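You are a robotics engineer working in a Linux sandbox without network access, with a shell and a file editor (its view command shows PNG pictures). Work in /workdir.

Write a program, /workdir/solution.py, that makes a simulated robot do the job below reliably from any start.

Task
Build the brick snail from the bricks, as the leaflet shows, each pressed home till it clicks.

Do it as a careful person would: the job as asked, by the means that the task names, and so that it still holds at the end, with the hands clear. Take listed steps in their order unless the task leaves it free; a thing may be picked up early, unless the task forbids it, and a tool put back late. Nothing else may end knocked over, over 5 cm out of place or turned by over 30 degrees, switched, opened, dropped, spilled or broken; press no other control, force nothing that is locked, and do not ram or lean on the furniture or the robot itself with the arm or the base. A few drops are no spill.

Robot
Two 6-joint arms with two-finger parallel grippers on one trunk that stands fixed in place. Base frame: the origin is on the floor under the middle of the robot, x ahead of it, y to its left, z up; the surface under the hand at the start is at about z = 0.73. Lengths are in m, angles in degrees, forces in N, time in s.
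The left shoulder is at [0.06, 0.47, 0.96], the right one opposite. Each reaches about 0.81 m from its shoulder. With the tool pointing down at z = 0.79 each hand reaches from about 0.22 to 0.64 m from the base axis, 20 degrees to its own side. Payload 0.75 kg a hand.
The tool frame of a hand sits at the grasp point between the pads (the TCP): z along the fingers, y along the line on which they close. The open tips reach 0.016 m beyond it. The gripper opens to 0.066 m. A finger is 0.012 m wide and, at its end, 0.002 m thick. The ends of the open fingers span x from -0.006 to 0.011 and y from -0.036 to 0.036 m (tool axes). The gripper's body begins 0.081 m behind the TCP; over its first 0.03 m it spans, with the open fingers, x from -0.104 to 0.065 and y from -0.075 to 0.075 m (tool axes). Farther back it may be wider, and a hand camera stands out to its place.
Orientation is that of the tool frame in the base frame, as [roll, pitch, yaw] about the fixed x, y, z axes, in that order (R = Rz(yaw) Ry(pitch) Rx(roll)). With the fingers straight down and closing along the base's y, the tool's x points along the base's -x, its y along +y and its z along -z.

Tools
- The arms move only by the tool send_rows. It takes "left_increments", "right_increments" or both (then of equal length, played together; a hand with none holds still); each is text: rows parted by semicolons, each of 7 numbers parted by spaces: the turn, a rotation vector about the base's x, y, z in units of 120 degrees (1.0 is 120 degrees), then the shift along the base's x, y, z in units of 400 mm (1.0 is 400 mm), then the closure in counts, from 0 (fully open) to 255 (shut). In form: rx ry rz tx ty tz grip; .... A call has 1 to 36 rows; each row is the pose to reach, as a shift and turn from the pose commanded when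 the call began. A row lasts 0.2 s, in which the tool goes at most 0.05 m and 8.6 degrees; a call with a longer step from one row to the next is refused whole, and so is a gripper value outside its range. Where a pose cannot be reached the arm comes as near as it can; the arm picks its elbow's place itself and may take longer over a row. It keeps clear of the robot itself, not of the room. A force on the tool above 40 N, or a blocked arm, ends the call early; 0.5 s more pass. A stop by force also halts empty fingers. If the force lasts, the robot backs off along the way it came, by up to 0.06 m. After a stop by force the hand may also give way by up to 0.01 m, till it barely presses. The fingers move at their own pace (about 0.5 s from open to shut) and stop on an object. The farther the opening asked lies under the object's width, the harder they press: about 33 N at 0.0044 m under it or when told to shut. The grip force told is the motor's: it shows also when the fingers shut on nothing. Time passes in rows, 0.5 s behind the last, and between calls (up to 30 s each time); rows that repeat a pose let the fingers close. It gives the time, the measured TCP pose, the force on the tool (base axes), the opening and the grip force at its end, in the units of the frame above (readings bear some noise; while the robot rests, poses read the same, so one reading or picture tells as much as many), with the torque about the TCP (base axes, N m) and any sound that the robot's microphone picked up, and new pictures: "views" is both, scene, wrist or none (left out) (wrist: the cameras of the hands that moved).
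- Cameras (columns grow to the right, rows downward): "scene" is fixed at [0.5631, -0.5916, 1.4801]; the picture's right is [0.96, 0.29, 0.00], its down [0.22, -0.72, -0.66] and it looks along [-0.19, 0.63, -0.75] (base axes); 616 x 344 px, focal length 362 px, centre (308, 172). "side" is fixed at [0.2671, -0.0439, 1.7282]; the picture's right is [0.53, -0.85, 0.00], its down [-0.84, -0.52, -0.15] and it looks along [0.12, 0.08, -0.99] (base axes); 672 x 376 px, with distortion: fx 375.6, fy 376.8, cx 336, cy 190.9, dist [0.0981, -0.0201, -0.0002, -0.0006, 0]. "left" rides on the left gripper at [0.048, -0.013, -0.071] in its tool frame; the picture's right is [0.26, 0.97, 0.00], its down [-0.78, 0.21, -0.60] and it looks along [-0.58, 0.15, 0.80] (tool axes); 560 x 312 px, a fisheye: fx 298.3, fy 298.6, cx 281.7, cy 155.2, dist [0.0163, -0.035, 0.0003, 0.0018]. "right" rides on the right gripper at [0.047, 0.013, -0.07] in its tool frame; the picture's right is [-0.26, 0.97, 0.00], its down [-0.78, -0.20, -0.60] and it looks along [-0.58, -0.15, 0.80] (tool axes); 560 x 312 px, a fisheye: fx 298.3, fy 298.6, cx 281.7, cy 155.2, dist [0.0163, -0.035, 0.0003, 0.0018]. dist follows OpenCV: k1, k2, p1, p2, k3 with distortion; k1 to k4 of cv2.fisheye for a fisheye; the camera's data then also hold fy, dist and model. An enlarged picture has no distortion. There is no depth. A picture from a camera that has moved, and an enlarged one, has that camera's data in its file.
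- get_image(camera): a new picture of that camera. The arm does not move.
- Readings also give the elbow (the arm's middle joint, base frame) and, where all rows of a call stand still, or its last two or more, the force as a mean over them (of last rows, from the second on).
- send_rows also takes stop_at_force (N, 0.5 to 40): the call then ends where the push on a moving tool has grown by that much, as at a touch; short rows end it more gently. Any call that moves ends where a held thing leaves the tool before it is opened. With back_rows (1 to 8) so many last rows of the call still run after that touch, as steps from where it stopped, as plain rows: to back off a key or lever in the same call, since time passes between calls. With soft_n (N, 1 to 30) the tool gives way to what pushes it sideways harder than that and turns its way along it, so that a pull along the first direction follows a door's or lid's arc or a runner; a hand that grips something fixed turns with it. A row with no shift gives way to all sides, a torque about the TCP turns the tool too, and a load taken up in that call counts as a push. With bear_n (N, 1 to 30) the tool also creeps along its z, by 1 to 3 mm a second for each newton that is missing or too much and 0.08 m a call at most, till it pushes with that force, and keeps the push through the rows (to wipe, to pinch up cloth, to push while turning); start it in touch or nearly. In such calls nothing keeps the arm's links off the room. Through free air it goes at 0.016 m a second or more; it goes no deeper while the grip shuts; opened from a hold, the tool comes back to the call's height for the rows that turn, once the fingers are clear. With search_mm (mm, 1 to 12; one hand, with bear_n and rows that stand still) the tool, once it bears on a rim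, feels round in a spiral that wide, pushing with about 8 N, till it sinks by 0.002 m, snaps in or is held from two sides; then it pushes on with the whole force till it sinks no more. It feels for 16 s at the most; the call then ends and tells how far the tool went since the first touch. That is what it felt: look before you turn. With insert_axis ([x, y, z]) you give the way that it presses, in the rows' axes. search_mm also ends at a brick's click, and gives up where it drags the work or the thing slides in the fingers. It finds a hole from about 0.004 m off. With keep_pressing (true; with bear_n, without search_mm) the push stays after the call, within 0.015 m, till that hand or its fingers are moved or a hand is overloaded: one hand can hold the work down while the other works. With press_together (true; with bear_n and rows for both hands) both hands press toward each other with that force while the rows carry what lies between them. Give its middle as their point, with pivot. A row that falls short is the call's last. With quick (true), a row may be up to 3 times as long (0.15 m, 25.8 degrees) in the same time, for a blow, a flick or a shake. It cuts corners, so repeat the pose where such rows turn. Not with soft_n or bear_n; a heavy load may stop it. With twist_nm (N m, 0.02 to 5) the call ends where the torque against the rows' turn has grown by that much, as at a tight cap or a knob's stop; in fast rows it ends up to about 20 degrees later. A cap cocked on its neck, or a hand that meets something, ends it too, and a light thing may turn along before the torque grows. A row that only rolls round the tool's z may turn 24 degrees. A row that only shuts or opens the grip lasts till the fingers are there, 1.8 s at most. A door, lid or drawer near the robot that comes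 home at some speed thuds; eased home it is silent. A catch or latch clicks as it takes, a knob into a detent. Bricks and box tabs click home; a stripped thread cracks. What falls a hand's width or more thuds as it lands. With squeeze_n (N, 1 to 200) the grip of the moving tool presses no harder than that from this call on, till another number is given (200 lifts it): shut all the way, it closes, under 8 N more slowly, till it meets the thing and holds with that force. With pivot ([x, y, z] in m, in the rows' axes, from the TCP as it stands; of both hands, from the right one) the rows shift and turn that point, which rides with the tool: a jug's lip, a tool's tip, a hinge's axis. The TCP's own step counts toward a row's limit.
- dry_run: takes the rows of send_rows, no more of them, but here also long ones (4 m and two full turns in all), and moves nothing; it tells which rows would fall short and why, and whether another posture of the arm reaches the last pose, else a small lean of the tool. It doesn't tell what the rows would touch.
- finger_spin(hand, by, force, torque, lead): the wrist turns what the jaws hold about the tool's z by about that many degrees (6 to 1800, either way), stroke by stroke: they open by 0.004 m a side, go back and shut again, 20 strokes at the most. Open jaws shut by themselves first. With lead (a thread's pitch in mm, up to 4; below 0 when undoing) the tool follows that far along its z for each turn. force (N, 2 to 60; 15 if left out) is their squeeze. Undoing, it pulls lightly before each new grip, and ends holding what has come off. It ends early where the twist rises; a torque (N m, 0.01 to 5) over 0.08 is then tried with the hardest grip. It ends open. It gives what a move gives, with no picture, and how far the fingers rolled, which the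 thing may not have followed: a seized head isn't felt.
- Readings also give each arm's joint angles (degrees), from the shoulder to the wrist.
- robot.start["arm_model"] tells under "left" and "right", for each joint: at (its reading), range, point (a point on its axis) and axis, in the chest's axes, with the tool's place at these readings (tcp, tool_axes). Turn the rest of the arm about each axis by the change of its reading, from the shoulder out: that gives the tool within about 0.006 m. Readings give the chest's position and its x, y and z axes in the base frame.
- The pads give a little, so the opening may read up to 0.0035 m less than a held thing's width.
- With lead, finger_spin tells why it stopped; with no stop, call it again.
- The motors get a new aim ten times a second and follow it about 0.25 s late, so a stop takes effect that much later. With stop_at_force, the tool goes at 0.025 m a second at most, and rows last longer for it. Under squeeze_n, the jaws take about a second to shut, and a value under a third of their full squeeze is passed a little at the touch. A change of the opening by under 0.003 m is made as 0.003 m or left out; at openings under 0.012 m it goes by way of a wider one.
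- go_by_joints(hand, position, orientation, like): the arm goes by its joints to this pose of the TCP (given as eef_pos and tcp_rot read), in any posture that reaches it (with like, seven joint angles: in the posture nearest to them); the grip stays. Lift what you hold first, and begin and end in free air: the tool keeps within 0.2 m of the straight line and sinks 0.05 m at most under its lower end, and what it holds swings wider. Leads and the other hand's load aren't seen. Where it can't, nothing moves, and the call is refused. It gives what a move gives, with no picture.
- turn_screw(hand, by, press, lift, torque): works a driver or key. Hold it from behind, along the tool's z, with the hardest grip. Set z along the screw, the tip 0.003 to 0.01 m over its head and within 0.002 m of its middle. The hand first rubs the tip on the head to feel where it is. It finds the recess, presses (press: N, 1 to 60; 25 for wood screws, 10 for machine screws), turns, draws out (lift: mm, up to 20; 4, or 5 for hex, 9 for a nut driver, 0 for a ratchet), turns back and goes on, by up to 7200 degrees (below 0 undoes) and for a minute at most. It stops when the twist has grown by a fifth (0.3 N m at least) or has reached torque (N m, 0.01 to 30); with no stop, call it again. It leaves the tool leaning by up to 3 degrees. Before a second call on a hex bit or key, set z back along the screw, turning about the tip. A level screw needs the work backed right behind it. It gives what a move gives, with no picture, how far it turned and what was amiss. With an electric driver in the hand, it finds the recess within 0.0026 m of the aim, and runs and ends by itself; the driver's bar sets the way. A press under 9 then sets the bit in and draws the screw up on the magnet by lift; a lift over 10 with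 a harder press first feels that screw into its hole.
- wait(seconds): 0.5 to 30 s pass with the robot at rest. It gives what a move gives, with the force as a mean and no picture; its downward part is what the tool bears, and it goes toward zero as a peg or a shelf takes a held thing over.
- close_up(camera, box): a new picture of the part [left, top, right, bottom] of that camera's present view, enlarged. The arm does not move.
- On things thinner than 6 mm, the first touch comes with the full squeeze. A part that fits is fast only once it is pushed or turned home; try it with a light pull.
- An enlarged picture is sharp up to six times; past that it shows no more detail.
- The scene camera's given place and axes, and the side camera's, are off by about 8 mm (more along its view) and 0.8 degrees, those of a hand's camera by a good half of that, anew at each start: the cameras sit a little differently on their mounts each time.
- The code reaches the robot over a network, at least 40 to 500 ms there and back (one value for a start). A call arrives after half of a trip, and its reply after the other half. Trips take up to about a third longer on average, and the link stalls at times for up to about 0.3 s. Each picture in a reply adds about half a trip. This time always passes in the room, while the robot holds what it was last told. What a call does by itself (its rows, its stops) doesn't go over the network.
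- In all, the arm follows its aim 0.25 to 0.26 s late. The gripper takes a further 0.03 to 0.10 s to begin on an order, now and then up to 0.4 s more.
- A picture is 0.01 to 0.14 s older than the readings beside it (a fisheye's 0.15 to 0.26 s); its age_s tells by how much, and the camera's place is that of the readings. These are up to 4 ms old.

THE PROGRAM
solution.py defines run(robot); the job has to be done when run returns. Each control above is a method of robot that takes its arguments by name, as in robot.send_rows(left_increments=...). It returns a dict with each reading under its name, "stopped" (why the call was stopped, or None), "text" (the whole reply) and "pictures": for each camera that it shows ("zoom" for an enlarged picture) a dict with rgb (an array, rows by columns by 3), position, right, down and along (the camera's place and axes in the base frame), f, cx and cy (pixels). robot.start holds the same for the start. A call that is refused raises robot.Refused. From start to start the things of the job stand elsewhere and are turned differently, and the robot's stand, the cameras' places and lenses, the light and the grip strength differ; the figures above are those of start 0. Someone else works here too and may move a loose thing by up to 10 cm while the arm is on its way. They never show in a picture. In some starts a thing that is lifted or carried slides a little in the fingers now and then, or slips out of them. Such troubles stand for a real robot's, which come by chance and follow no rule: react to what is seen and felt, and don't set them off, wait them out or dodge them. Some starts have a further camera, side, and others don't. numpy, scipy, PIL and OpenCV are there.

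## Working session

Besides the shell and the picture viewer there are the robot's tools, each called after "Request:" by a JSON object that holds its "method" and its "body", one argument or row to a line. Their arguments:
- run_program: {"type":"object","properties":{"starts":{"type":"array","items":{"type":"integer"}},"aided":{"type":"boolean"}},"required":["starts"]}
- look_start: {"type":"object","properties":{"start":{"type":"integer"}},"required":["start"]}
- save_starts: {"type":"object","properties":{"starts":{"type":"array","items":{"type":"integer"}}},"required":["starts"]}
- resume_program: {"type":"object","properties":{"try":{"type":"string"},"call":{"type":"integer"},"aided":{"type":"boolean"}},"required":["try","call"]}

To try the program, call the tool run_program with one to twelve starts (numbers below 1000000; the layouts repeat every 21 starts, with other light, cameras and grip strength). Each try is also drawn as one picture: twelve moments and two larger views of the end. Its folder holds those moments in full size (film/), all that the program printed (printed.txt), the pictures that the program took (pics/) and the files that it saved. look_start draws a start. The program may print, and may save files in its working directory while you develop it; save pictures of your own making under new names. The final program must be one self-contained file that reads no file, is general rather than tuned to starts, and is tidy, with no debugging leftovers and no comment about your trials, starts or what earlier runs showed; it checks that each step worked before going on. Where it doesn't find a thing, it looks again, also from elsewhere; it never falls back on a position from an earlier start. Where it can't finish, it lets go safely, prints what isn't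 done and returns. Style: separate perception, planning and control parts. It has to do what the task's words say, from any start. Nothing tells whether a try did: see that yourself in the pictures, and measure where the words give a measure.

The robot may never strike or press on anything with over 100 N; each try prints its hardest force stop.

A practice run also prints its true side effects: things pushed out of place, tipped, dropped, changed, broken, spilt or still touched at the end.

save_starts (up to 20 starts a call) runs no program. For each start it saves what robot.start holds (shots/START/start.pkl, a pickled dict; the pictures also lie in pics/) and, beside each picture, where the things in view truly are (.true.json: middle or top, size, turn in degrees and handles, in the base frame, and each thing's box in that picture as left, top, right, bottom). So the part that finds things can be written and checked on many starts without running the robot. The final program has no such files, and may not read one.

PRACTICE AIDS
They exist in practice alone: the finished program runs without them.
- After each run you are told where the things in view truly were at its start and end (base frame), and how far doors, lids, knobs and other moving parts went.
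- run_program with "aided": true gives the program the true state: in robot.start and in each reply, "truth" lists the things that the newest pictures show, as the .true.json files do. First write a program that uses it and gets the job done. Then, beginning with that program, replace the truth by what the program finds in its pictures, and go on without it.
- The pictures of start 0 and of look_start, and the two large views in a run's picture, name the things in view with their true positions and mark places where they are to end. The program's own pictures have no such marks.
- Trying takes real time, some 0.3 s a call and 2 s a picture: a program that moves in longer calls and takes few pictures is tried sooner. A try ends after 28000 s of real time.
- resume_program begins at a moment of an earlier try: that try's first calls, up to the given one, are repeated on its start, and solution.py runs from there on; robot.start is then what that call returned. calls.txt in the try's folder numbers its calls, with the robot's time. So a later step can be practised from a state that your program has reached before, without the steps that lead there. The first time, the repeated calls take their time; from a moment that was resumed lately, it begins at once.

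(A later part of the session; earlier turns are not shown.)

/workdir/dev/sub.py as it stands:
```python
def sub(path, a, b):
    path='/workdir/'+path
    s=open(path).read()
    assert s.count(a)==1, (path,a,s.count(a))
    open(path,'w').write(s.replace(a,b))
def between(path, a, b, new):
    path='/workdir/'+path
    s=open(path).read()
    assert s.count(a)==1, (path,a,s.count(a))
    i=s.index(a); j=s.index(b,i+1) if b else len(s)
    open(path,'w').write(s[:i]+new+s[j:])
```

```bash
cd /workdir && cat /tmp/ed.py
```

```text
exec(open('/workdir/dev/sub.py').read())
A,B,Cc,D,E,G,H,I,K=('src/'+n for n in('a_geometry.py','b_shapes.py','c_tracking.py','d_hand_eye.py','e_finding.py','g_plans.py','h_arm.py','i_hand.py','k_job.py'))
# ---- shapes
sub(B,'''        self.alone = [(self, np.eye(4))]
''','''        self.alone = [(self, np.eye(4))]
        self.outline = np.r_[self.corners, self.point]
''')
sub(B,'''self.symmetry or 2 * np.pi / steps)]
''','''self.symmetry or 2 * np.pi / steps)]

    def resting(self, rotation):
        """The pose in which the part, so turned, stands on the plane z = 0 with its middle over the origin."""
        points = self.outline @ rotation.T
        low, high = points.min(0), points.max(0)
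        return pose(rotation, (*-(low + high)[:2] / 2, -low[2]))

    def rests(self):
        """The poses in which a brick can come to lie on the plane z = 0."""
        others = [(-90, 0), (0, -90), (0, 140)] if self.form == "slope" else [(180, 0)] + [(0, 90)] * (self.columns > 2)
        return [self.resting(turn((x * DEG, y * DEG, 0))) for x, y in [(0, 0), (90, 0)] + others]
''')
sub(B,'''    def __str__(self):
        size''','''    @property
    def astray(self):
        """Whether it lies in any other way than upright on the table."""
        return not np.allclose(self.pose[2], (0, 0, 1, TABLE), atol=1e-4)

    def __str__(self):
        size''')
sub(A,'''def apart(a, b):''','''def toppled(frame):
    return tilt_of(frame) > 40 * DEG


def apart(a, b):''')
sub(Cc,'GOOD_FIT = 0.56','GOOD_FIT, FAIR_FIT = 0.56, 0.48')
sub(D,'middle = apply(seen, UP * kind.height / 2)','middle = apply(seen, UP * (kind.height + STUD_HEIGHT) / 2)')
# ---- planning
sub(G,'''Grasp = namedtuple("Grasp", "cost tool opening")''','''Hold = namedtuple("Hold", "cost tool width rest", defaults=[np.eye(4)])
Grasp = namedtuple("Grasp", "cost tool opening rest")''')
between(G,'def hand_points(opening):','class Layout:','''def hand_body():
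    """Points on the fingers' rail, the camera and the housing opposite it, in the tool's frame."""
    rail = [(x, y, z) for x, z in ((-38, -99), (-28, -81), (-7, -81), (14, -81), (28, -99)) for y in range(-75, 76, 15)]
    camera = [(x, y, z) for x, z in ((30, -80), (45, -69), (55, -69), (65, -78)) for y in (-24, -8, 8, 24)]
    housing = [(x, y, z) for x, z in ((-60, -114), (-82, -104), (-104, -96), (-114, -114)) for y in (-22, 0, 22)]
    return MM * np.array(rail + camera + housing)


HAND_BODY = hand_body()
FINGER = MM * np.array([(share * (6 + 0.34 * min(h, 56)), side * (2.5 + 0.43 * min(h, 56)), 16 - h)
                        for h in (0, 4, 8, 12, 18, 26, 36, 46, 56, 66, 76, 86) for share in (-1, -0.5, 0, 0.5, 1) for side in (0, 1)])


def hand_points(opening):
    return np.concatenate([*on_fingers(FINGER, opening), HAND_BODY])


def hand_room(tool, opening, columns, moves=np.zeros(3)):
    """The room that the hand has at this pose and on these moves from it. Its body is less surely placed than its fingers."""
    points = apply(tool, hand_points(opening)) + moves
    fingers, body = np.split(points, [-len(HAND_BODY)], axis=-2)
    return min(clearance(fingers, columns), (clearance(body, columns) - 4 * MM) / 2, 3 * (points[..., 2].min() - TABLE - 3 * MM))


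''')
between(G,'class Layout:','    def model(self):','''class Layout:
    """What is known of the things on the table.

    `doubted` are poses where a brick was looked for in vain, `foiled` are tool poses where a grasp went wrong,
    and `lost` is a brick that has got away, at its last known pose.
    """

    def __init__(self):
        self.ground = self.plate = self.lost = None
        self.loose, self.built = [], []
        self.doubted, self.foiled = [], []

    def take_in(self, census):
        """Notes where things are now. The ends of a bare plate keep their names."""
        plate = census.plate
        if self.plate and not self.built:
            plate = max((plate @ twin for twin in PLATE.twins()), key=lambda twin: twin[:3, 0] @ self.plate.pose[:3, 0])
        self.plate, self.loose, self.ground = Piece("green", PLATE, plate), census.loose + self.strays(), census.ground

    def lose(self, piece, frame):
        self.loose, self.lost = self.without(piece).loose, Piece(piece.colour, piece.kind, frame)

    def strays(self):
        return [piece for piece in self.loose if piece.astray]

    def unprovided(self, pieces):
        """The empty places that are left when each of these pieces has been given one."""
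        places = self.missing()
        for piece in pieces:
            places.remove(next(filter(piece.matches, places)))
        return places

''')
between(G,'def holds(kind, for_building):','    if kind is PLATE:','''def holds(kind, for_building):
    """Ways to take an upright part, with the tool's pose in the part's frame."""
''')
sub(G,'''yield 8 * np.hypot(x, y) + abs(lean) / 15, tips @ shift(z=FINGER_TIP) @ DOWN, STUD_SPAN''','''yield Hold(8 * np.hypot(x, y) + abs(lean) / 15, tips @ shift(z=FINGER_TIP) @ DOWN, STUD_SPAN)''')
sub(G,'''            yield cost, tool, 2 * width + abs(sideways) * 0.2 * MM
''','''            yield Hold(cost, tool, 2 * width + abs(sideways) * 0.2 * MM)


def righting_holds(kind, frame):
    """Ways to take a brick that lies toppled at this pose, each with the rest in which it is then set down.

    Leaning one way to take it and the other way to let go, the hand turns it by up to a quarter turn about the
    line on which the fingers close. A brick that can only be taken by its top and bottom is first stood on end.
    """
    up = frame[2, :3]
    x, y, z = np.eye(3)
    sides = [twin[:3, 1] for twin in kind.twins(24)] if kind is ROUND else [y, -y] + [x, -x] * (kind in (TWO, THREE))
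    level = [(axis, z) for axis in sides if abs(axis @ up) < (0.2 if kind is ROUND else 0.6)]
    for axis, wanted in level or [(z, x), (-z, x)]:
        now, extent = unit(up - (up @ axis) * axis), kind.outline @ axis
        core = np.r_[kind.studs.mean(0)[:2], kind.height / 2]
        core += ((extent.min() + extent.max()) / 2 - core @ axis) * axis
        angle = np.arctan2(axis @ np.cross(now, wanted), now @ wanted)
        turns = [np.clip(way, -90 * DEG, 90 * DEG) for way in (angle, angle - np.copysign(2 * np.pi, angle)) if abs(way) < 200 * DEG]
        ways = [(3 * abs(share - 0.5), share * way, way) for way in turns for share in (0.33, 0.42, 0.5, 0.58, 0.67)]
        ways += [(2.1 + abs(lean) / 40, lean * DEG, 0) for lean in (0, -15, 15, -30, 30)]
        for (cost, lean, way), short in itertools.product(ways, (-3 * MM, 0, 3 * MM)):
            back, then = turn(lean * axis) @ now, turn(way * axis) @ now
            tool = pose(np.array([np.cross(back, axis), axis, -back]).T, core + (short + FINGER_TIP) * back)
            yield Hold(cost + 100 * (short + 3 * MM), tool, np.ptp(extent), kind.resting(np.array([axis, np.cross(then, axis), then])))
''')
between(G,'''        points = apply(tool, hand_points(trial))''','''        safety, opening = max''','''        room = min(hand_room(tool, trial, columns), (trial - width) / 2)
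''')
between(G,'''    found = []
    for cost, hold, width in sorted(holds''','def seatings','''    options = righting_holds(piece.kind, piece.pose) if toppled(piece.pose) else holds(piece.kind, for_building)
    found = []
    for hold in sorted(options, key=lambda hold: hold.cost):
        if found and hold.cost > found[0].cost + 2 and piece.kind is not PLATE:
            break
        extra, opening = rate_hold(chain, layout, piece.pose @ hold.tool, hold.width, columns, margins)
        if extra < np.inf:
            found = sorted(found + [Grasp(hold.cost + extra, hold.tool, opening, hold.rest)], key=lambda grasp: grasp.cost)
    return found


''')
sub(G,'''    options = [grasp._replace(cost=grasp.cost + cost) for grasp in grasps(chain, layout, piece, for_building=True)
               for cost, _ in seatings(chain, layout, place, grasp.tool)]
    return min(options, key=lambda grasp: grasp.cost, default=None)
''','''    if toppled(piece.pose):
        return None
    options = [grasp._replace(cost=grasp.cost + cost) for grasp in grasps(chain, layout, piece, for_building=True)
               for cost, _ in seatings(chain, layout, place, grasp.tool)]
    return min(options, key=lambda grasp: grasp.cost, default=None)


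def next_holds(builder, layout, piece, rest):
    """The holds with which the building arm could go on with a brick that rests so."""
    if toppled(rest):
        return [hold for hold in righting_holds(piece.kind, rest) if hold.cost < 0.35]
    place, options = next(filter(piece.matches, layout.missing())), list(holds(piece.kind, for_building=True))
    return [hold for hold in options if seatings(builder, layout, place, hold.tool)] or options
''')
between(G,'def best_put_down(','def plan_relay','''def best_put_down(chain, builder, layout, piece, grasp, keep_off=()):
    """Where this arm best sets down a brick that it holds so: (cost, the brick's pose or None)."""
    best = np.inf, None
    lean, again = norm((grasp.rest @ grasp.tool)[:2, 2]), next_holds(builder, layout, piece, grasp.rest)
    for cost, spot in free_spots(chain, builder, layout, piece, keep_off):
        if cost > best[0]:
            break
        if norm((spot - chain.shoulder)[:2]) > PICK_REACH + chain.tool * lean + 0.02:
            continue
        columns = layout.columns([piece], shift(*spot))
        for yaw in range(0, 360, 20):
            target = flat_pose(*spot, yaw * DEG) @ grasp.rest
            extra, _ = rate_hold(chain, layout, target @ grasp.tool, grasp.opening - 10 * MM, columns, (5 * MM,))
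            if cost + extra < best[0]:
                extra += min(hold.cost + rate_hold(builder, layout, target @ hold.tool, hold.width, columns)[0] for hold in again)
                best = min(best, (cost + extra, target), key=lambda option: option[0])
    return best


''')
sub(G,'''            lean = round(norm(grasp.tool[:2, 2]), 1)
''','''            lean = round(norm((grasp.rest @ grasp.tool)[:2, 2]), 1)
''')
sub(G,'piece, grasp.tool, grasp.opening, keep_off)','piece, grasp, keep_off)')
sub(G,'cramp(clearance(apply(at, hand_points(0)), columns))','cramp(hand_room(at, 0, columns))')
sub(G,'cramp(clearance(apply(piece.pose @ tool, hand_points(0)) + steps[1:], columns)),\n                  Drag(chain, tool, move))','cramp(hand_room(piece.pose @ tool, 0, columns, steps[1:])), Drag(chain, tool, move))')
sub(G,'''    """The built bricks that can be pressed hard from above, the latest first."""''','''    """The built bricks that can be pressed from above, the latest first."""''')
sub(G,'''    return [brick for brick in reversed(layout.built)
            if brick.kind is not ROUND and not any(covers(other, brick) for other in layout.built)]''','''    return [brick for brick in reversed(layout.built) if not any(covers(other, brick) for other in layout.built)]''')
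sub(G,'''def open_side(''','''def viewpoints(chains, layout, spot):
    """Two ways, as (chain, tool pose), to look at a spot on the table from near by and from opposite sides."""
    tops = [column.top for column in layout.columns() if level_gaps(spot, column) < 0.11]
    height = max(tops + [STUD_LEVEL]) + 65 * MM
    options = []
    for chain, yaw in itertools.product(chains, np.arange(12) * 30 * DEG):
        tool = flat_pose(*spot[:2], height, yaw) @ shift(-0.8 * (height - TABLE)) @ DOWN
        if within_reach(chain, tool):
            options.append((strain(chain, tool), chain, tool))
    found = []
    for _ in range(min(len(options), 2)):
        found.append(min(options, key=lambda option: option[0] + sum(
            2 * tool[:3, 0] @ option[2][:3, 0] + (chain is not option[1]) for chain, tool in found))[1:])
    return found


def open_side(''')
sub(E,'np.array(size) / 2 + 10 * MM, TABLE + self.TALL + 4 * MM','np.array(size) / 2 + 6 * MM, TABLE + self.TALL + 2 * MM')
sub(E,'''    """A map of where the table is bare but for the parts. `blocks` are the dark boxes that stand on it."""''','''    """A map of where the table is bare but for the parts.

    `blocks` are the dark boxes that stand on it, `litter` are the spots where something small and unknown lies.
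    """''')
sub(E,'''        self.blocks = self._blocks(top''','''        _, _, sizes, middles = cv2.connectedComponentsWithStats((table & ~smooth & ~parts).astype(np.uint8))
        small = (sizes[:, 4] * self.CELL ** 2 > (14 * MM) ** 2) & (sizes[:, 2:4].max(1) * self.CELL < 0.11)
        self.litter = [self.grid[round(row), round(column)] for column, row in middles[small]]
        self.blocks = self._blocks(top''')
sub(E,'''class Ground:''','''def stray_guesses(view, kind, spot, columns):
    """Poses round a spot, on the table or on the columns, at which the edges of a brick fit; the best first."""
    guesses = []
    for step in itertools.product(np.arange(-2, 3) * 32 * MM, repeat=2):
        middle = spot + (*step, 0)
        corners = middle + box_corners((-12 * MM, -12 * MM, 0), (12 * MM, 12 * MM, 0))
        for level in set(np.max([np.where(level_gaps(corners, c) < 0, c.top, TABLE) for c in columns], axis=0).round(3)):
            centre = np.r_[middle[:2], level + 15 * MM]
            if not view.shows(view.pixels(centre)):
                continue
            search = Search(view, centre, 17 * MM, norm(kind.half) + 30 * MM, GRAIN)
            for rest in kind.rests():
                yaws = np.arange(0, 2 * np.pi if abs(rest[2, 2]) < 0.9 else kind.symmetry or DEG, min(3 * MM / kind.half[0], 12 * DEG))
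                tries = [search.best(kind.alone, flat_pose(*centre[:2], level, yaw) @ rest, most=120) for yaw in yaws]
                guesses.append(max(tries, key=lambda found: found[0]))
    return [guess for _, guess in sorted(guesses, key=lambda found: -found[0])]


def find_stray(view, piece, spot, model, plate):
    """Looks round a spot for a brick that may lie anyhow. Returns its pose or None.

    `plate` is the model's pose in the camera's frame. What a guess would hide of the model counts against it.
    """
    kind, best = piece.kind, (12, None)
    screens = [(shape, plate @ at) for shape, at in model]
    unscreened = evidence(view, model, plate)
    for guess in stray_guesses(view, kind, spot, [column_of(shape, view.frame @ at) for shape, at in screens])[:30]:
        seen = inverse(view.frame) @ guess
        for slack in (4 * MM, 2 * MM, 1 * MM):
            fit = refine(view, kind.alone, seen, slack, (seen, spread(seen, 6 * MM, 6 * MM, 8 * DEG, 8 * DEG)), screens)
            seen = fit.pose
        weight = evidence(view, kind.alone, seen, screens) + evidence(view, model, plate, [(kind, seen)]) - unscreened
        find_stray.all.append((weight, fit, norm(tint_of(view, kind, seen) - TINTS[piece.colour]) if fit.count else 9)) #D
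        if fit.score > FAIR_FIT and weight > best[0] and norm(tint_of(view, kind, seen) - TINTS[piece.colour]) < 0.6:
            best = weight, view.frame @ seen
    return best[1]
find_stray.all = [] #D


class Ground:''')
# ---- hand
sub(I,'''HOVER, RESTING, HOME = 6.5 * MM, 4.2 * MM, 2.2 * MM
''','''HOVER, RESTING, HOME = 6.5 * MM, 4.2 * MM, 2.2 * MM
LEVEL = covariance(10 * MM, 0.5 * MM, 0.1 * DEG, 5 * DEG)
ANYHOW = covariance(10 * MM, 5 * MM, 6 * DEG, 8 * DEG)
''')
sub(I,'''    """An arm at work on the layout. `load` is the piece in its fingers, `held` that piece's pose in the tool."""''','''    """An arm at work on the layout.

    `load` is the piece in its fingers, `held` that piece's pose in the tool, `rest` the way it is to be set down.
    """''')
sub(I,'''        self.layout, self.load, self.held, self.held_score = layout, None, None, None
''','''        self.layout = layout
        self.load = self.held = self.held_score = self.rest = None
''')
between(I,'    def check_load(self):','    def stand_by(self):','''    @property
    def empty(self):
        return self.opening < 8 * MM

    def check_load(self):
        if self.load and self.empty:
            raise Setback(f"the {self.load} is not in the hand")

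''')
between(I,'    def sight(self','    def take_bearings','''    def sight(self, view, bodies, guess, radius, screens=(), unsure=LEVEL):
        """Fits a group within `radius` of the guess. Returns the fit if it is good enough."""
        kind, fits = bodies[0][0], []
        turnable = radius > 10 * MM and (kind.symmetry or toppled(guess))
        yaws = np.arange(-2, 3) * min(5 * DEG, 2 * MM / kind.half[0]) if turnable else [0]
        for rise, view.glare in ((0, 0), (0, GLARE), (6 * MM, GLARE), (-6 * MM, GLARE)):
            middle = raised(guess, rise)
            search = Search(view, apply(middle, UP * (kind.height + 2 * MM)), radius, norm(kind.half) + 25 * MM, GRAIN)
            tries = [search.best(bodies, nudged(middle, np.r_[0, 0, 0, UP * yaw]), screens) for yaw in yaws]
            fit = self.measure(view, bodies, max(tries, key=lambda found: found[0])[1], unsure, 3 * MM, screens)
            fit = self.measure(view, bodies, view.frame @ fit.pose, unsure, 1 * MM, screens)
            if kind is PLATE and radius > PITCH / 2:
                counted = count_studs(view, bodies, fit.pose, guess, screens)
                fit = self.measure(view, bodies, view.frame @ counted, unsure, 1 * MM, screens)
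            log('    sight', kind.form, kind.columns, 'rise', rise, '%.2f %.2f n%d' % (fit.score, fit.stud_score, fit.count), fmt(difference(view.frame @ fit.pose, guess))) #D
            if fit.count > 30 and fit.score > GOOD_FIT:
                return fit
            if fit.count > 30 and fit.score > FAIR_FIT and (fit.stud_score > 0.6 or toppled(guess)):
                fits.append(fit)
        fits or save(draw(view, bodies, fit.pose), 'lost') #D
        return max(fits, key=lambda fit: fit.score, default=None)

    def locate(self, piece, radius):
        """Looks for a piece and notes where it is, with what lies next to it. Returns the view and its pose in that."""
        view = self.look()
        if piece.astray and piece.kind is not PLATE:
            return self.locate_stray(view, piece, radius)
        bodies = self.layout.model() if piece.kind is PLATE else piece.kind.alone
        fit = self.sight(view, bodies, piece.pose, radius)
        if not fit:
            self.layout.doubted.append(piece.pose)
            raise Setback(f"the {piece} is not where it was seen")
        save(draw(view, bodies, fit.pose), 'locate') #D
        self.learn(view, fit, piece.pose, covariance(8 * MM, 0.3 * MM, 0.05 * DEG, 1.5 * DEG))
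        found = levelled(view.frame @ fit.pose, piece.pose[2, 3])
        moved = found[:3, 3] - piece.pose[:3, 3]
        piece.pose = found
        for other in self.layout.loose:
            if other is not piece and apart(other.pose, found) < norm(other.kind.half) + norm(piece.kind.half) + 30 * MM:
                other.pose = shift(*moved) @ other.pose
        return view, fit.pose

    def locate_stray(self, view, piece, radius):
        model, plate = self.layout.model(), self.see_model(view)
        fit = self.sight(view, piece.kind.alone, piece.pose, radius, [(kind, plate @ at) for kind, at in model], ANYHOW)
        if not fit:
            self.layout.lose(piece, piece.pose)
            raise Setback(f"the {piece} does not lie as it was seen")
        save(draw(view, piece.kind.alone, fit.pose), 'stray') #D
        piece.pose = view.frame @ fit.pose
        return view, fit.pose

    def see_model(self, view):
        """The plate's pose in a view, as seen if enough of it shows and else as reckoned."""
        model, plate = self.layout.model(), self.layout.plate
        shows = len(edges_in_sight(view, model, inverse(view.frame) @ plate.pose).point) > 400
        fit = shows and self.sight(view, model, plate.pose, 20 * MM)
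        if fit:
            self.learn(view, fit, plate.pose, covariance(8 * MM, 0.3 * MM, 0.05 * DEG, 1.5 * DEG))
            plate.pose = view.frame @ fit.pose
        return inverse(view.frame) @ plate.pose

    def look_for(self, piece, spot, viewpoint):
        """Looks round a spot for a brick like this one that is not among the known ones. Returns its pose or None."""
        self.grip(FULL_OPENING)
        self.travel(viewpoint)
        view = self.look()
        plate, view.glare = self.see_model(view), 0
        dump_view(self, view, piece, spot, plate) #D
        for other in self.layout.loose:
            view.block(apply(inverse(view.frame) @ other.pose, other.kind.outline), grow=8)
        found = find_stray(view, piece, spot, self.layout.model(), plate)
        log('  SEEK', piece, spot, None if found is None else (found[:3, 3], found[2, :3])); save(draw(view, piece.kind.alone, np.eye(4) if found is None else inverse(view.frame) @ found), 'seek') #D
        return found

''')
sub(I,'''piece for piece in self.layout.loose if piece.kind is not ROUND), default=self.layout.plate,
                    key=''','''piece for piece in self.layout.loose if piece.kind is not ROUND and not piece.astray),
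                    default=self.layout.plate, key=''')
sub(I,'''self.load, self.held, self.held_score = piece, between_the_pads(seen, piece.kind), 0.66''','''self.load, self.held, self.held_score, self.rest = piece, between_the_pads(seen, piece.kind), 0.66, grasp.rest''')
between(I,'    def put_down(self','    def slide_plate','''    def put_down(self, target):
        """Sets the brick on the table and lets go once the table carries it."""
        piece = self.load
        self.travel(raised(target, 30 * MM) @ inverse(self.held))
        with suppress(Setback):
            self.see_load(self.look())
        for depth in (3 * MM, 6 * MM, 10 * MM):
            goal = raised(target, -depth) @ inverse(self.held)
            self.go(goal, pace=0.3, into_touch=True)
            if self.tool[2, 3] > goal[2, 3] + 1.8 * MM:
                break
        self.check_load()
        piece.pose = self.tool @ self.held if toppled(target) else levelled(self.tool @ self.held)
        self.layout.loose = self.layout.without(piece).loose + [piece]
        self.let_go()

''')
sub(I,'''        for attempt in range(30):
''','''        for attempt in range(30):
            if self.popped:
                raise Setback("a brick of the model has come loose")
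''')
sub(I,'''            if self.popped:
                raise Setback("a brick of the model has come loose")
            touched''','''            touched''')
sub(I,'''            if self.sounds or (len(heights) > 3 and heights[-4] - heights[-1] < 0.6 * MM):
                break''','''            stuck = len(heights) > 3 and heights[-4] - heights[-1] < 0.6 * MM
            if self.sounds or stuck or heights[0] - heights[-1] > 7 * MM:
                break''')
sub(I,'''        for force in np.arange(min(most, 20), most + 1, 3):
            if not self.sounds and norm(self.force) < 34:''','''        floor = self.tool[2, 3] - 9 * MM
        for force in np.arange(min(most, 20), most + 1, 3):
            if not self.sounds and norm(self.force) < 34 and self.tool[2, 3] > floor:''')
src=open(I).read();i=src.index('    def press_from_above(self')
open(I,'w').write(src[:i]+'''    def go_over(self, place):
        """Goes above a built brick. Returns the tool's pose, in the plate's frame, for pressing on its studs."""
        plate = self.layout.plate
        holds = [shift(*pressing_spot(place)) @ twin @ shift(z=FINGER_TIP) @ DOWN
                 for twin in (ROUND if place.kind is ROUND else FOUR).twins()]
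        hold = min(holds, key=lambda hold: norm(self.chain.solve(plate.pose @ hold) - self.joints))
        self.travel(raised(plate.pose @ hold, 30 * MM))
        return hold

    def press_from_above(self, place, most=32):
        """Presses on a brick's studs with the finger ends."""
        plate = self.layout.plate
        self.grip(0 if place.kind is ROUND else PITCH - 2 * MM)
        hold = self.go_over(place)
        self.locate(plate, 12 * MM)
        self.settle(raised(plate.pose @ hold, 9 * MM), 1.8 * MM)
        self.sounds = ""
        self.go(raised(plate.pose @ hold, -1 * MM), pace=0.2, into_touch=True)
        if place.kind is ROUND:
            self.ease_in()
        else:
            self.press(most)
        self.go(raised(self.tool, 30 * MM), pace=0.5)

    def inspect(self, place):
        """How far a built brick stands above its place; infinitely far if it is not seen there."""
        self.grip(FULL_OPENING)
        if self.miss(raised(self.layout.plate.pose @ place.pose, 60 * MM)) > 20 * MM:
            self.go_over(place)
        view, plate = self.locate(self.layout.plate, 12 * MM)
        return misfit(view, self.layout.model(), plate, place)
''')
# ---- job
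between(K,'    def look_over(self):','    def relay(self','''    def look_over(self):
        """Finds the plate and the loose bricks anew. A brick that does not show is sought from near by."""
        layout = self.layout
        census = survey(self.overviews(), layout.model(), layout.unprovided(layout.strays()), layout.doubted, layout.ground)
        if not census:
            raise Setback("the plate is not to be seen")
        layout.take_in(census)
        draw_plan(self) #D

    def seek(self, piece, spots):
        """Looks from near by round these spots for a brick like this, lying anyhow. Returns whether one was found."""
        layout = self.layout
        for spot in (np.r_[spot[:2], TABLE] for spot in spots):
            for chain, viewpoint in viewpoints(self.chains, layout, spot):
                found = self.use(chain).look_for(piece, spot, viewpoint)
                if found is not None:
                    return self.take_back(Piece(piece.colour, piece.kind, found))
        return False

    def take_back(self, piece):
        """Counts a brick that was found again among the built ones if it sits on its studs, else among the loose."""
        layout = self.layout
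        place = layout.missing()[0]
        sideways, height = min(offset_from(layout.plate.pose @ place.pose @ twin, piece.pose, place.kind) for twin in place.kind.twins())
        if piece.matches(place) and sideways < 2 * MM and height < HOME:
            layout.built.append(place)
            self.unsure.append(place)
        else:
            if tilt_of(piece.pose) < 8 * DEG and piece.pose[2, 3] < TABLE + 6 * MM:
                piece.pose = levelled(piece.pose)
            layout.loose.append(piece)
        return True

    def recover(self):
        """After a setback: frees the hands, and finds the brick that got away or else everything anew."""
        self.free_hands()
        lost, self.layout.lost = self.layout.lost, None
        if not (lost and self.seek(lost, [lost.pose[:3, 3]])):
            self.look_over()

''')
sub(K,'''        """Finds the plate and the loose bricks anew. A brick that does not show is sought from near by."""
''','''        """Finds the plate and the upright bricks anew."""
''')
sub(K,'if graspable or piece.kind is ROUND else','if graspable or piece.kind is ROUND or piece.astray else')
sub(K,'''        _, target = best_put_down(hand.chain, self.builder, self.layout, hand.load, inverse(hand.held),
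                                  hand.opening + 10 * MM, keep_off)''','''        grasp = Grasp(0, inverse(hand.held), hand.opening + 10 * MM, hand.rest)
        _, target = best_put_down(hand.chain, self.builder, self.layout, hand.load, grasp, keep_off)''')
between(K,'''        for _ in range(7):
            pieces''','''            options = [''','''        for _ in range(9):
            self.mend()
            if place in layout.built:
                return None
            pieces = [piece for piece in layout.loose if piece.matches(place)]
            if not pieces:
                raise Setback(f"no loose {place} is to be seen")
''')
```

```bash
cd /workdir && cat src/a_geometry.py src/b_shapes.py src/c_tracking.py
```

```text
"""Builds the brick snail of the leaflet with two soft arms, guided by the hand cameras."""
import copy
import itertools
from collections import namedtuple
from contextlib import suppress
from dataclasses import dataclass
from functools import cached_property

import cv2
import numpy as np
from scipy.optimize import linear_sum_assignment
from scipy.spatial import ConvexHull
from scipy.spatial.transform import Rotation

cv2.setNumThreads(1)

# ======================================================================================
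# Geometry. Poses are 4x4 matrices; lengths are in metres, angles in radians.
# ======================================================================================

MM = 0.001
DEG = np.pi / 180
UP = np.array([0.0, 0.0, 1.0])
TABLE = 0.73


def pose(rotation=None, place=(0, 0, 0)):
    out = np.eye(4)
    if rotation is not None:
        out[:3, :3] = rotation
    out[:3, 3] = place
    return out


def turn(vector):
    return cv2.Rodrigues(np.array(vector, float))[0]


def turn_vector(rotation):
    return Rotation.from_matrix(rotation[:3, :3]).as_rotvec()


def shift(x=0.0, y=0.0, z=0.0):
    return pose(None, (x, y, z))


def flat_pose(x, y, z, yaw):
    return pose(turn(UP * yaw), (x, y, z))


def levelled(frame, z=TABLE):
    return flat_pose(frame[0, 3], frame[1, 3], z, yaw_of(frame))


def raised(frame, by):
    return shift(z=by) @ frame


def inverse(frame):
    rotation = frame[:3, :3].T
    return pose(rotation, -rotation @ frame[:3, 3])


def apply(frame, points):
    return np.asarray(points) @ frame[:3, :3].T + frame[:3, 3]


def nudged(frame, step):
    """The frame after a shift and a turn about its own origin, both in the outer axes."""
    return pose(turn(step[3:]) @ frame[:3, :3], frame[:3, 3] + step[:3])


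def difference(goal, frame):
    """The step for which nudged(frame, step) is goal."""
    return np.r_[goal[:3, 3] - frame[:3, 3], turn_vector(goal[:3, :3] @ frame[:3, :3].T)]


def yaw_of(frame):
    return np.arctan2(frame[1, 0] - frame[0, 1], frame[0, 0] + frame[1, 1])


def tilt_of(frame):
    return np.arccos(np.clip(frame[2, 2], -1, 1))


def apart(a, b):
    """The level distance between two poses."""
    return norm(a[:2, 3] - b[:2, 3])


def wrap(angle, period=2 * np.pi):
    return (angle + period / 2) % period - period / 2


def norm(vector):
    return float(np.linalg.norm(vector))


def unit(vectors):
    return vectors / (np.linalg.norm(vectors, axis=-1, keepdims=True) + 1e-12)


def covariance(across, upward, tilt, yaw):
    return np.diag(np.array([across, across, upward, tilt, tilt, yaw]) ** 2)


def box_corners(low, high):
    return np.array(list(itertools.product(*zip(low, high))), float)


# ======================================================================================
# The parts. A part's frame is in the middle of its underside, x along it, z up.
# ======================================================================================

PITCH = 16 * MM
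BRICK_HEIGHT = 19.2 * MM
PLATE_HEIGHT = 6.4 * MM
STUD_HEIGHT = 4.4 * MM
STUD_OUTER = 4.6 * MM
STUD_INNER = 2.95 * MM
SLOPE_LIP = 7.4 * MM
SEAM = 0.2 * MM
BEVEL = 0.15 * MM


class Shape:
    """A convex body with hollow studs on top, and points along the edges that show."""

    def __init__(self, corners, studs=(), spacing=2.5 * MM, rim_points=12):
        self.corners = np.array(corners, float)
        self.studs = np.array(studs, float).reshape(-1, 3)
        self.planes = self._planes()
        rows = self._body_edges(spacing) + self._stud_edges(rim_points)
        self.point, self.along, self.face_a, self.face_b, self.polarity = map(np.array, zip(*rows))
        self.on_stud = self.polarity != 0
        # Creases too blunt to show count only where they form the outline.
        self.sharp = self.on_stud | ((self.face_a * self.face_b).sum(1) < 0.8)

    def _planes(self):
        planes = []
        for plane in ConvexHull(self.corners).equations:
            if not any(np.allclose(plane, other, atol=1e-6) for other in planes):
                planes.append(plane)
        return np.array(planes)

    def _body_edges(self, spacing):
        on_plane = np.abs(self.corners @ self.planes[:, :3].T + self.planes[:, 3]) < 1e-6
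        rows = []
        for i, j in itertools.combinations(range(len(self.corners)), 2):
            faces = self.planes[on_plane[i] & on_plane[j], :3]
            if len(faces) == 2:
                start, span = self.corners[i], self.corners[j] - self.corners[i]
                count = max(1, round(norm(span) / spacing))
                rows += [(start + span * (k + 0.5) / count, unit(span), *faces, 0) for k in range(count)]
        return rows

    def _stud_edges(self, count):
        """A stud's rim is lighter than its hole and than the ground round it."""
        rows = []
        for stud, k in itertools.product(self.studs, range(count)):
            angle = 2 * np.pi * (k + 0.5) / count
            outward = np.array([np.cos(angle), np.sin(angle), 0])
            rows.append((stud + STUD_INNER * outward, np.cross(UP, outward), UP, UP, 1))
            rows.append((stud + STUD_OUTER * outward, np.cross(UP, outward), UP, UP, -1))
        return rows

    def facing(self, eye):
        """Which edge points face an eye at this place, given in the shape's frame."""
        sight = eye - self.point
        a, b = (sight * self.face_a).sum(1) > 0, (sight * self.face_b).sum(1) > 0
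        return np.where(self.sharp, a | b, a ^ b)

    def hides(self, eye, points, margin=0.0):
        """Which points lie behind the body as seen from the eye; all in the shape's frame."""
        gap = self.planes[:, :3] @ eye + self.planes[:, 3] - margin
        rate = (points - eye) @ self.planes[:, :3].T
        reach = -gap / np.where(np.abs(rate) < 1e-12, 1e-12, rate)
        enters = np.where(rate < 0, reach, 0).max(1)
        leaves = np.where(rate >= 0, reach, 1).min(1)
        return enters < np.minimum(leaves, 1)


class Kind(Shape):
    """One kind of part. Turned by a multiple of `symmetry` about z it looks the same."""

    def __init__(self, form, columns, rows=2, height=BRICK_HEIGHT):
        self.form, self.columns, self.height = form, columns, height
        self.half = np.array([columns, rows]) * PITCH / 2 - SEAM
        x, y = self.half
        grid = [(PITCH * (i - (columns - 1) / 2), PITCH * (j - (rows - 1) / 2), height + STUD_HEIGHT)
                for i in range(columns) for j in range(rows)]
        self.sockets = np.array(grid) * (1, 1, 0)
        corners = box_corners((-x, -y, 0), (x, y, height))
        self.symmetry = np.pi / 2 if columns == rows else np.pi
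        if form == "slope":
            outline = [(x, 0), (-x, 0), (-x, height), (0, height), (x, SLOPE_LIP)]
            corners = [(u, side, z) for u, z in outline for side in (-y, y)]
            grid = [stud for stud in grid if stud[0] < 0]
            self.symmetry = 2 * np.pi
        elif form == "round":
            angles = np.arange(20) * np.pi / 10
            corners = [((x - BEVEL) * np.cos(a), (x - BEVEL) * np.sin(a), z) for a in angles for z in (0, height)]
            self.symmetry = 0
        super().__init__(corners, grid, rim_points=8 if form == "plate" else 16)
        self.alone = [(self, np.eye(4))]

    def twins(self, steps=12):
        """The turns that leave the part looking the same."""
        return [flat_pose(0, 0, 0, yaw) for yaw in np.arange(0, 2 * np.pi - 1e-6, self.symmetry or 2 * np.pi / steps)]


PLATE = Kind("plate", 12, 6, PLATE_HEIGHT)
TWO, THREE, FOUR = Kind("brick", 2), Kind("brick", 3), Kind("brick", 4)
SLOPE = Kind("slope", 2)
ROUND = Kind("round", 1, 1)


@dataclass(eq=False)
class Piece:
    colour: str
    kind: Kind
    pose: np.ndarray

    def matches(self, other):
        return self.colour == other.colour and self.kind is other.kind

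    def __str__(self):
        size = "" if self.kind in (ROUND, PLATE) else f"2x{self.kind.columns} "
        return f"{self.colour} {size}{self.kind.form}"


def seat(colour, kind, layer, column, row=2.5, yaw=0.0):
    """A brick's place in the plate's frame; `column` is the first one that it covers."""
    x, y = (column + (kind.columns - 1) / 2 - 5.5) * PITCH, (row - 2.5) * PITCH
    return Piece(colour, kind, flat_pose(x, y, PLATE_HEIGHT + layer * BRICK_HEIGHT, yaw))


# The leaflet's steps 2 to 7, one to a line. Step 1 is the bare plate.
LEAFLET = [
    seat("yellow", FOUR, 0, 7), seat("yellow", FOUR, 0, 3), seat("yellow", SLOPE, 0, 1, yaw=np.pi),
    seat("red", THREE, 1, 2), seat("white", THREE, 1, 5), seat("yellow", TWO, 1, 9),
    seat("blue", FOUR, 2, 4), seat("white", TWO, 2, 2),
    seat("red", SLOPE, 3, 2, yaw=np.pi), seat("white", TWO, 3, 4), seat("red", SLOPE, 3, 6),
    seat("yellow", THREE, 2, 9),
    seat("black", ROUND, 3, 11, row=2), seat("black", ROUND, 3, 11, row=3),
]
HEAD = LEAFLET[11]


def footing(place):
    """The middle of the studs that a brick of the leaflet stands on, in the plate's frame."""
    studs = np.concatenate([PLATE.studs] + [apply(other.pose, other.kind.studs) for other in LEAFLET])
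    sockets = apply(place.pose, place.kind.sockets)
    filled = np.linalg.norm(sockets[:, None] + UP * STUD_HEIGHT - studs, axis=2).min(1) < 1 * MM
    return sockets[filled].mean(0)


# ======================================================================================
# Perception: fitting a known shape to the edges in a picture.
# ======================================================================================

GOOD_FIT = 0.56

Fit = namedtuple("Fit", "pose score stud_score count information")


class View:
    """An undistorted picture. `frame` is the camera's pose, as well as it is known.

    In glare a stud's rim need not be lighter than its ground; `glare` is how much such an edge counts.
    """

    def __init__(self, picture, glare=0.0):
        self.glare = glare
        self.rgb = np.ascontiguousarray(picture["rgb"][..., :3], np.uint8)
        self.focal = float(picture["f"])
        self.centre = np.array([picture["cx"], picture["cy"]]) - 0.5
        axes = np.array([picture["right"], picture["down"], picture["along"]], float).T
        self.frame = pose(Rotation.from_matrix(axes).as_matrix(), picture["position"])
        self.size = np.array(self.rgb.shape[1::-1])
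        self.blocked = np.zeros(self.rgb.shape[:2], np.uint8)

    @cached_property
    def log(self):
        return np.log(self.rgb.astype(np.float32) + 10)

    @cached_property
    def slopes(self):
        """The picture's gradients, as shares of the brightness round about."""
        level = cv2.GaussianBlur(self.rgb.astype(np.float32), (0, 0), 4) + 10
        return [slope / level for slope in gradients(self.rgb.astype(np.float32), 0.8)]

    def rays(self):
        """The matrix that turns a pixel (u, v, 1) into its direction in the base frame."""
        return self.frame[:3, :3] @ np.c_[np.eye(3, 2), np.r_[-self.centre, self.focal]]

    def project(self, points):
        """Pixels of points that are given in the camera's frame."""
        return points[..., :2] / np.maximum(points[..., 2:], 1e-4) * self.focal + self.centre

    def pixels(self, points):
        return self.project(apply(inverse(self.frame), points))

    def ground(self, pixels, height):
        """Where the rays through these pixels meet the level plane at this height."""
        flat = (np.asarray(pixels, float) - self.centre) / self.focal
        rays = np.concatenate([flat, np.ones_like(flat[..., :1])], -1) @ self.frame[:3, :3].T
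        return self.frame[:3, 3] + rays * (height - self.frame[2, 3]) / np.minimum(rays[..., 2:], -1e-3)

    def shows(self, pixels, border=3):
        inside = ((pixels > border) & (pixels < self.size - 1 - border)).all(-1)
        index = np.clip(np.rint(pixels), 0, self.size - 1).astype(int)
        return inside & (self.blocked[index[..., 1], index[..., 0]] == 0)

    def block(self, corners, grow=0):
        """Marks the outline of a convex body, given in the camera's frame, as out of sight."""
        outline = cv2.convexHull(np.clip(self.project(corners), -2e4, 2e4).astype(np.int32))
        cv2.fillConvexPoly(self.blocked, outline, 1)
        if grow:
            cv2.polylines(self.blocked, [outline], True, 1, 2 * grow)


def gradients(image, blur):
    soft = cv2.GaussianBlur(image, (0, 0), blur)
    return [cv2.Sobel(soft, cv2.CV_32F, *order, scale=0.125) for order in ((1, 0), (0, 1))]


def lookup(image, pixels):
    pixels = pixels.astype(np.float32)
    return cv2.remap(image, pixels[..., 0], pixels[..., 1], cv2.INTER_LINEAR, borderMode=cv2.BORDER_REPLICATE)


Edges = namedtuple("Edges", "point along polarity")


def edges_in_sight(view, bodies, frame, screens=()):
    """Edge points of a rigid group of (shape, pose) at `frame` in the camera's frame.

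    `screens` are further (shape, pose in the camera's frame) that may hide them.
    """
    placed = [(shape, frame @ place) for shape, place in bodies]
    found = []
    for k, ((shape, place), (_, seen)) in enumerate(zip(bodies, placed)):
        keep = np.flatnonzero(shape.facing(inverse(seen)[:3, 3]))
        points = apply(seen, shape.point[keep])
        free = view.shows(view.project(points)) & (points[:, 2] > 0.01)
        keep, points = keep[free], points[free]
        others = [(other, -0.3 * MM) for other in placed[:k] + placed[k + 1:]] + [(s, 1.5 * MM) for s in screens]
        for (other, at), margin in others:
            back = inverse(at)
            free = ~other.hides(back[:3, 3], apply(back, points), margin)
            keep, points = keep[free], points[free]
        found.append((apply(place, shape.point[keep]), shape.along[keep] @ place[:3, :3].T, shape.polarity[keep]))
    return Edges(*map(np.concatenate, zip(*found)))


def edge_normals(view, points, along):
    """Pixels of edge points and the unit normals there; on a stud's rim they point outward."""
    pixels = view.project(points)
    tangent = unit(view.project(points + 1e-4 * along) - pixels)
    return pixels, np.c_[-tangent[:, 1], tangent[:, 0]]


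def edge_candidates(view, pixels, normals, polarity, reach, count=4):
    """The strongest edges along each normal: their offsets in pixels and their weights."""
    steps = np.arange(-int(reach) - 2, int(reach) + 3)
    spots = pixels[:, None] + steps[None, :, None] * normals[:, None]
    gx, gy = (lookup(slope, spots) for slope in view.slopes)
    nx, ny = normals[:, 0, None, None], normals[:, 1, None, None]
    across, sideways = gx * nx + gy * ny, gy * nx - gx * ny
    size = np.sqrt((across ** 2).mean(2))
    strength = np.where(polarity[:, None] != 0, np.maximum(across.mean(2) * polarity[:, None], view.glare * size), size)
    clean = strength - 1.2 * np.sqrt((sideways ** 2).mean(2))
    before, at, after = strength[:, :-2], strength[:, 1:-1], strength[:, 2:]
    peak = np.where((at > before) & (at >= after), np.maximum(clean[:, 1:-1] - 0.004, 0), 0)
    offset = steps[1:-1] + 0.5 * (before - after) / np.minimum(before + after - 2 * at, -1e-6)
    best = np.argsort(-peak, axis=1)[:, :count]
    peak = np.take_along_axis(peak, best, 1)
    return np.where(peak > 0, np.take_along_axis(offset, best, 1), 0), peak / (peak + 0.03)


def edge_support(gaps, weights, width):
    """For each edge point, from 0 to 1: how clearly the picture has an edge there."""
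    return (np.sqrt(weights) * np.exp(-0.5 * (gaps / (1.5 * width)) ** 2)).max(1)


def spread(frame, across=30 * MM, upward=30 * MM, tilt=15 * DEG, yaw=30 * DEG):
    """Information matrix of a guess at `frame`, from how far it may be off in its own axes."""
    axes = np.kron(np.eye(2), frame[:3, :3])
    return axes @ np.diag(np.array([across, across, upward, tilt, tilt, yaw]) ** -2.0) @ axes.T


def refine(view, bodies, frame, slack=2 * MM, prior=None, screens=()):
    """Moves a rigid group, in the camera's frame, until its edges lie on those in the picture."""
    anchor, stiffness = prior or (frame, spread(frame))
    information = np.zeros((6, 6))
    edges = edges_in_sight(view, bodies, frame, screens)
    if len(edges.point) < 12:
        return Fit(frame, 0.0, 0.0, 0, information)
    scale = view.focal / np.median(apply(frame, edges.point)[:, 2])
    finest = max(0.7, 0.12 * MM * scale)
    for width in np.geomspace(max(slack * scale / 2, finest), finest, 4):
        pixels, normals = edge_normals(view, apply(frame, edges.point), edges.along @ frame[:3, :3].T)
        offsets, weights = edge_candidates(view, pixels, normals, edges.polarity, 2.5 * width + 1)
        for _ in range(4):
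            points = apply(frame, edges.point)
            gaps = offsets - ((view.project(points) - pixels) * normals).sum(1)[:, None]
            belief = weights * np.exp(-0.5 * (gaps / width) ** 2)
            share = belief / (belief.sum(1, keepdims=True) + 0.15)
            depth = points[:, 2:]
            pull = np.c_[normals, -(normals * points[:, :2]).sum(1, keepdims=True) / depth] * view.focal / depth
            jacobian = np.c_[pull, np.cross(points - frame[:3, 3], pull)] / (2 * width)
            information = jacobian.T @ (jacobian * share.sum(1, keepdims=True))
            push = jacobian.T @ (share * gaps).sum(1) / (2 * width) + stiffness @ difference(anchor, frame)
            frame = nudged(frame, np.linalg.solve(information + stiffness, push))
    support = edge_support(gaps, weights, finest)
    holes = edges.polarity > 0
    return Fit(frame, support.mean(), support[holes].mean() if holes.any() else 0.0, len(support), information)


def evidence(view, bodies, frame, screens=()):
    """How much the picture speaks for a group at exactly this pose in the camera's frame."""
    edges = edges_in_sight(view, bodies, frame, screens)
    if len(edges.point) < 12:
        return 0.0
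    points = apply(frame, edges.point)
    width = max(0.8, 0.15 * MM * view.focal / np.median(points[:, 2]))
    pixels, normals = edge_normals(view, points, edges.along @ frame[:3, :3].T)
    return (edge_support(*edge_candidates(view, pixels, normals, edges.polarity, 3 * width), width) - 0.38).sum()


def count_studs(view, bodies, frame, guess, screens=()):
    """A plate fits nearly as well some studs further on. Returns the one of these poses that fits best."""
    def merit(other):
        return evidence(view, bodies, other, screens) - apart(view.frame @ other, guess) / (4 * MM)

    while True:
        steps = itertools.product((-PITCH, 0, PITCH), repeat=2)
        best = max((frame @ shift(*step) for step in steps), key=merit)
        if np.allclose(best, frame):
            return frame
        frame = best


class Search:
    """Slides shapes over a top view of the picture round one spot, to find where their edges fit."""

    BINS = 16

    def __init__(self, view, spot, radius, extent, grain):
        self.view, self.spot, self.grain = view, np.array(spot, float), grain
        self.steps = int(radius / grain) + 1
        self.middle = self.steps + int(extent / grain) + 2
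        ticks = np.arange(-2 * self.middle, 2 * self.middle + 2) * grain / 2 - grain / 4
        grid = np.stack([*np.meshgrid(ticks, ticks), np.zeros((len(ticks),) * 2)], -1)
        pixels = view.pixels(grid + self.spot)
        top = cv2.resize(lookup(view.log, pixels), None, fx=0.5, fy=0.5, interpolation=cv2.INTER_AREA)
        self.maps = self._responses(top, view.shows(pixels[::2, ::2]))

    def _responses(self, top, valid):
        """For each direction: how much like a rim (signed) and like any edge each pixel is."""
        gx, gy = gradients(top, 0.6)
        maps = np.empty((2, self.BINS, *valid.shape), np.float32)
        for k in range(self.BINS // 2):
            cos, sin = np.float32([np.cos(2 * np.pi * k / self.BINS), np.sin(2 * np.pi * k / self.BINS)])
            across = gx * cos + gy * sin
            penalty = 0.7 * np.sqrt(((gy * cos - gx * sin) ** 2).mean(2)) + 0.004
            rise, size = across.mean(2), np.sqrt((across ** 2).mean(2))
            for slot, raw in (((1, k), rise), ((1, k + self.BINS // 2), -rise), ((0, k), size)):
                raw = np.maximum(np.maximum(raw, self.view.glare * size) - penalty, 0)
                maps[slot] = cv2.GaussianBlur(np.where(valid, raw / (raw + 0.05), np.float32(0.15)), (0, 0), 0.7)
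            maps[0, k + self.BINS // 2] = maps[0, k]
        return maps

    def best(self, bodies, frame, screens=(), most=260):
        """The best level shift of a group that is guessed at `frame` (base frame): score and pose."""
        view = self.view
        seen = inverse(view.frame) @ frame
        edges = edges_in_sight(view, bodies, seen, screens)
        if len(edges.point) < 12:
            return 0.0, frame
        pick = np.random.default_rng(0).permutation(len(edges.point))[:most]
        points, along, polarity = (field[pick] for field in edges)
        start, ahead = (view.ground(view.project(apply(seen, p)), self.spot[2]) for p in (points, points + 1e-4 * along))
        angle = np.arctan2(*(ahead - start)[:, 1::-1].T) - np.pi / 2 + np.pi * (polarity < 0)
        bins = np.rint(angle / (2 * np.pi) * self.BINS).astype(int) % self.BINS
        cells = np.rint((start - self.spot)[:, :2] / self.grain).astype(int) + self.middle - self.steps
        width = 2 * self.steps + 1
        total = np.zeros((width, width), np.float32)
        for (u, v), k, signed in zip(np.clip(cells, 0, 2 * (self.middle - self.steps)), bins, polarity != 0):
            total += self.maps[int(signed), k, v:v + width, u:u + width]
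        v, u = np.unravel_index(total.argmax(), total.shape)
        return total[v, u] / len(bins), shift((u - self.steps) * self.grain, (v - self.steps) * self.grain) @ frame
```

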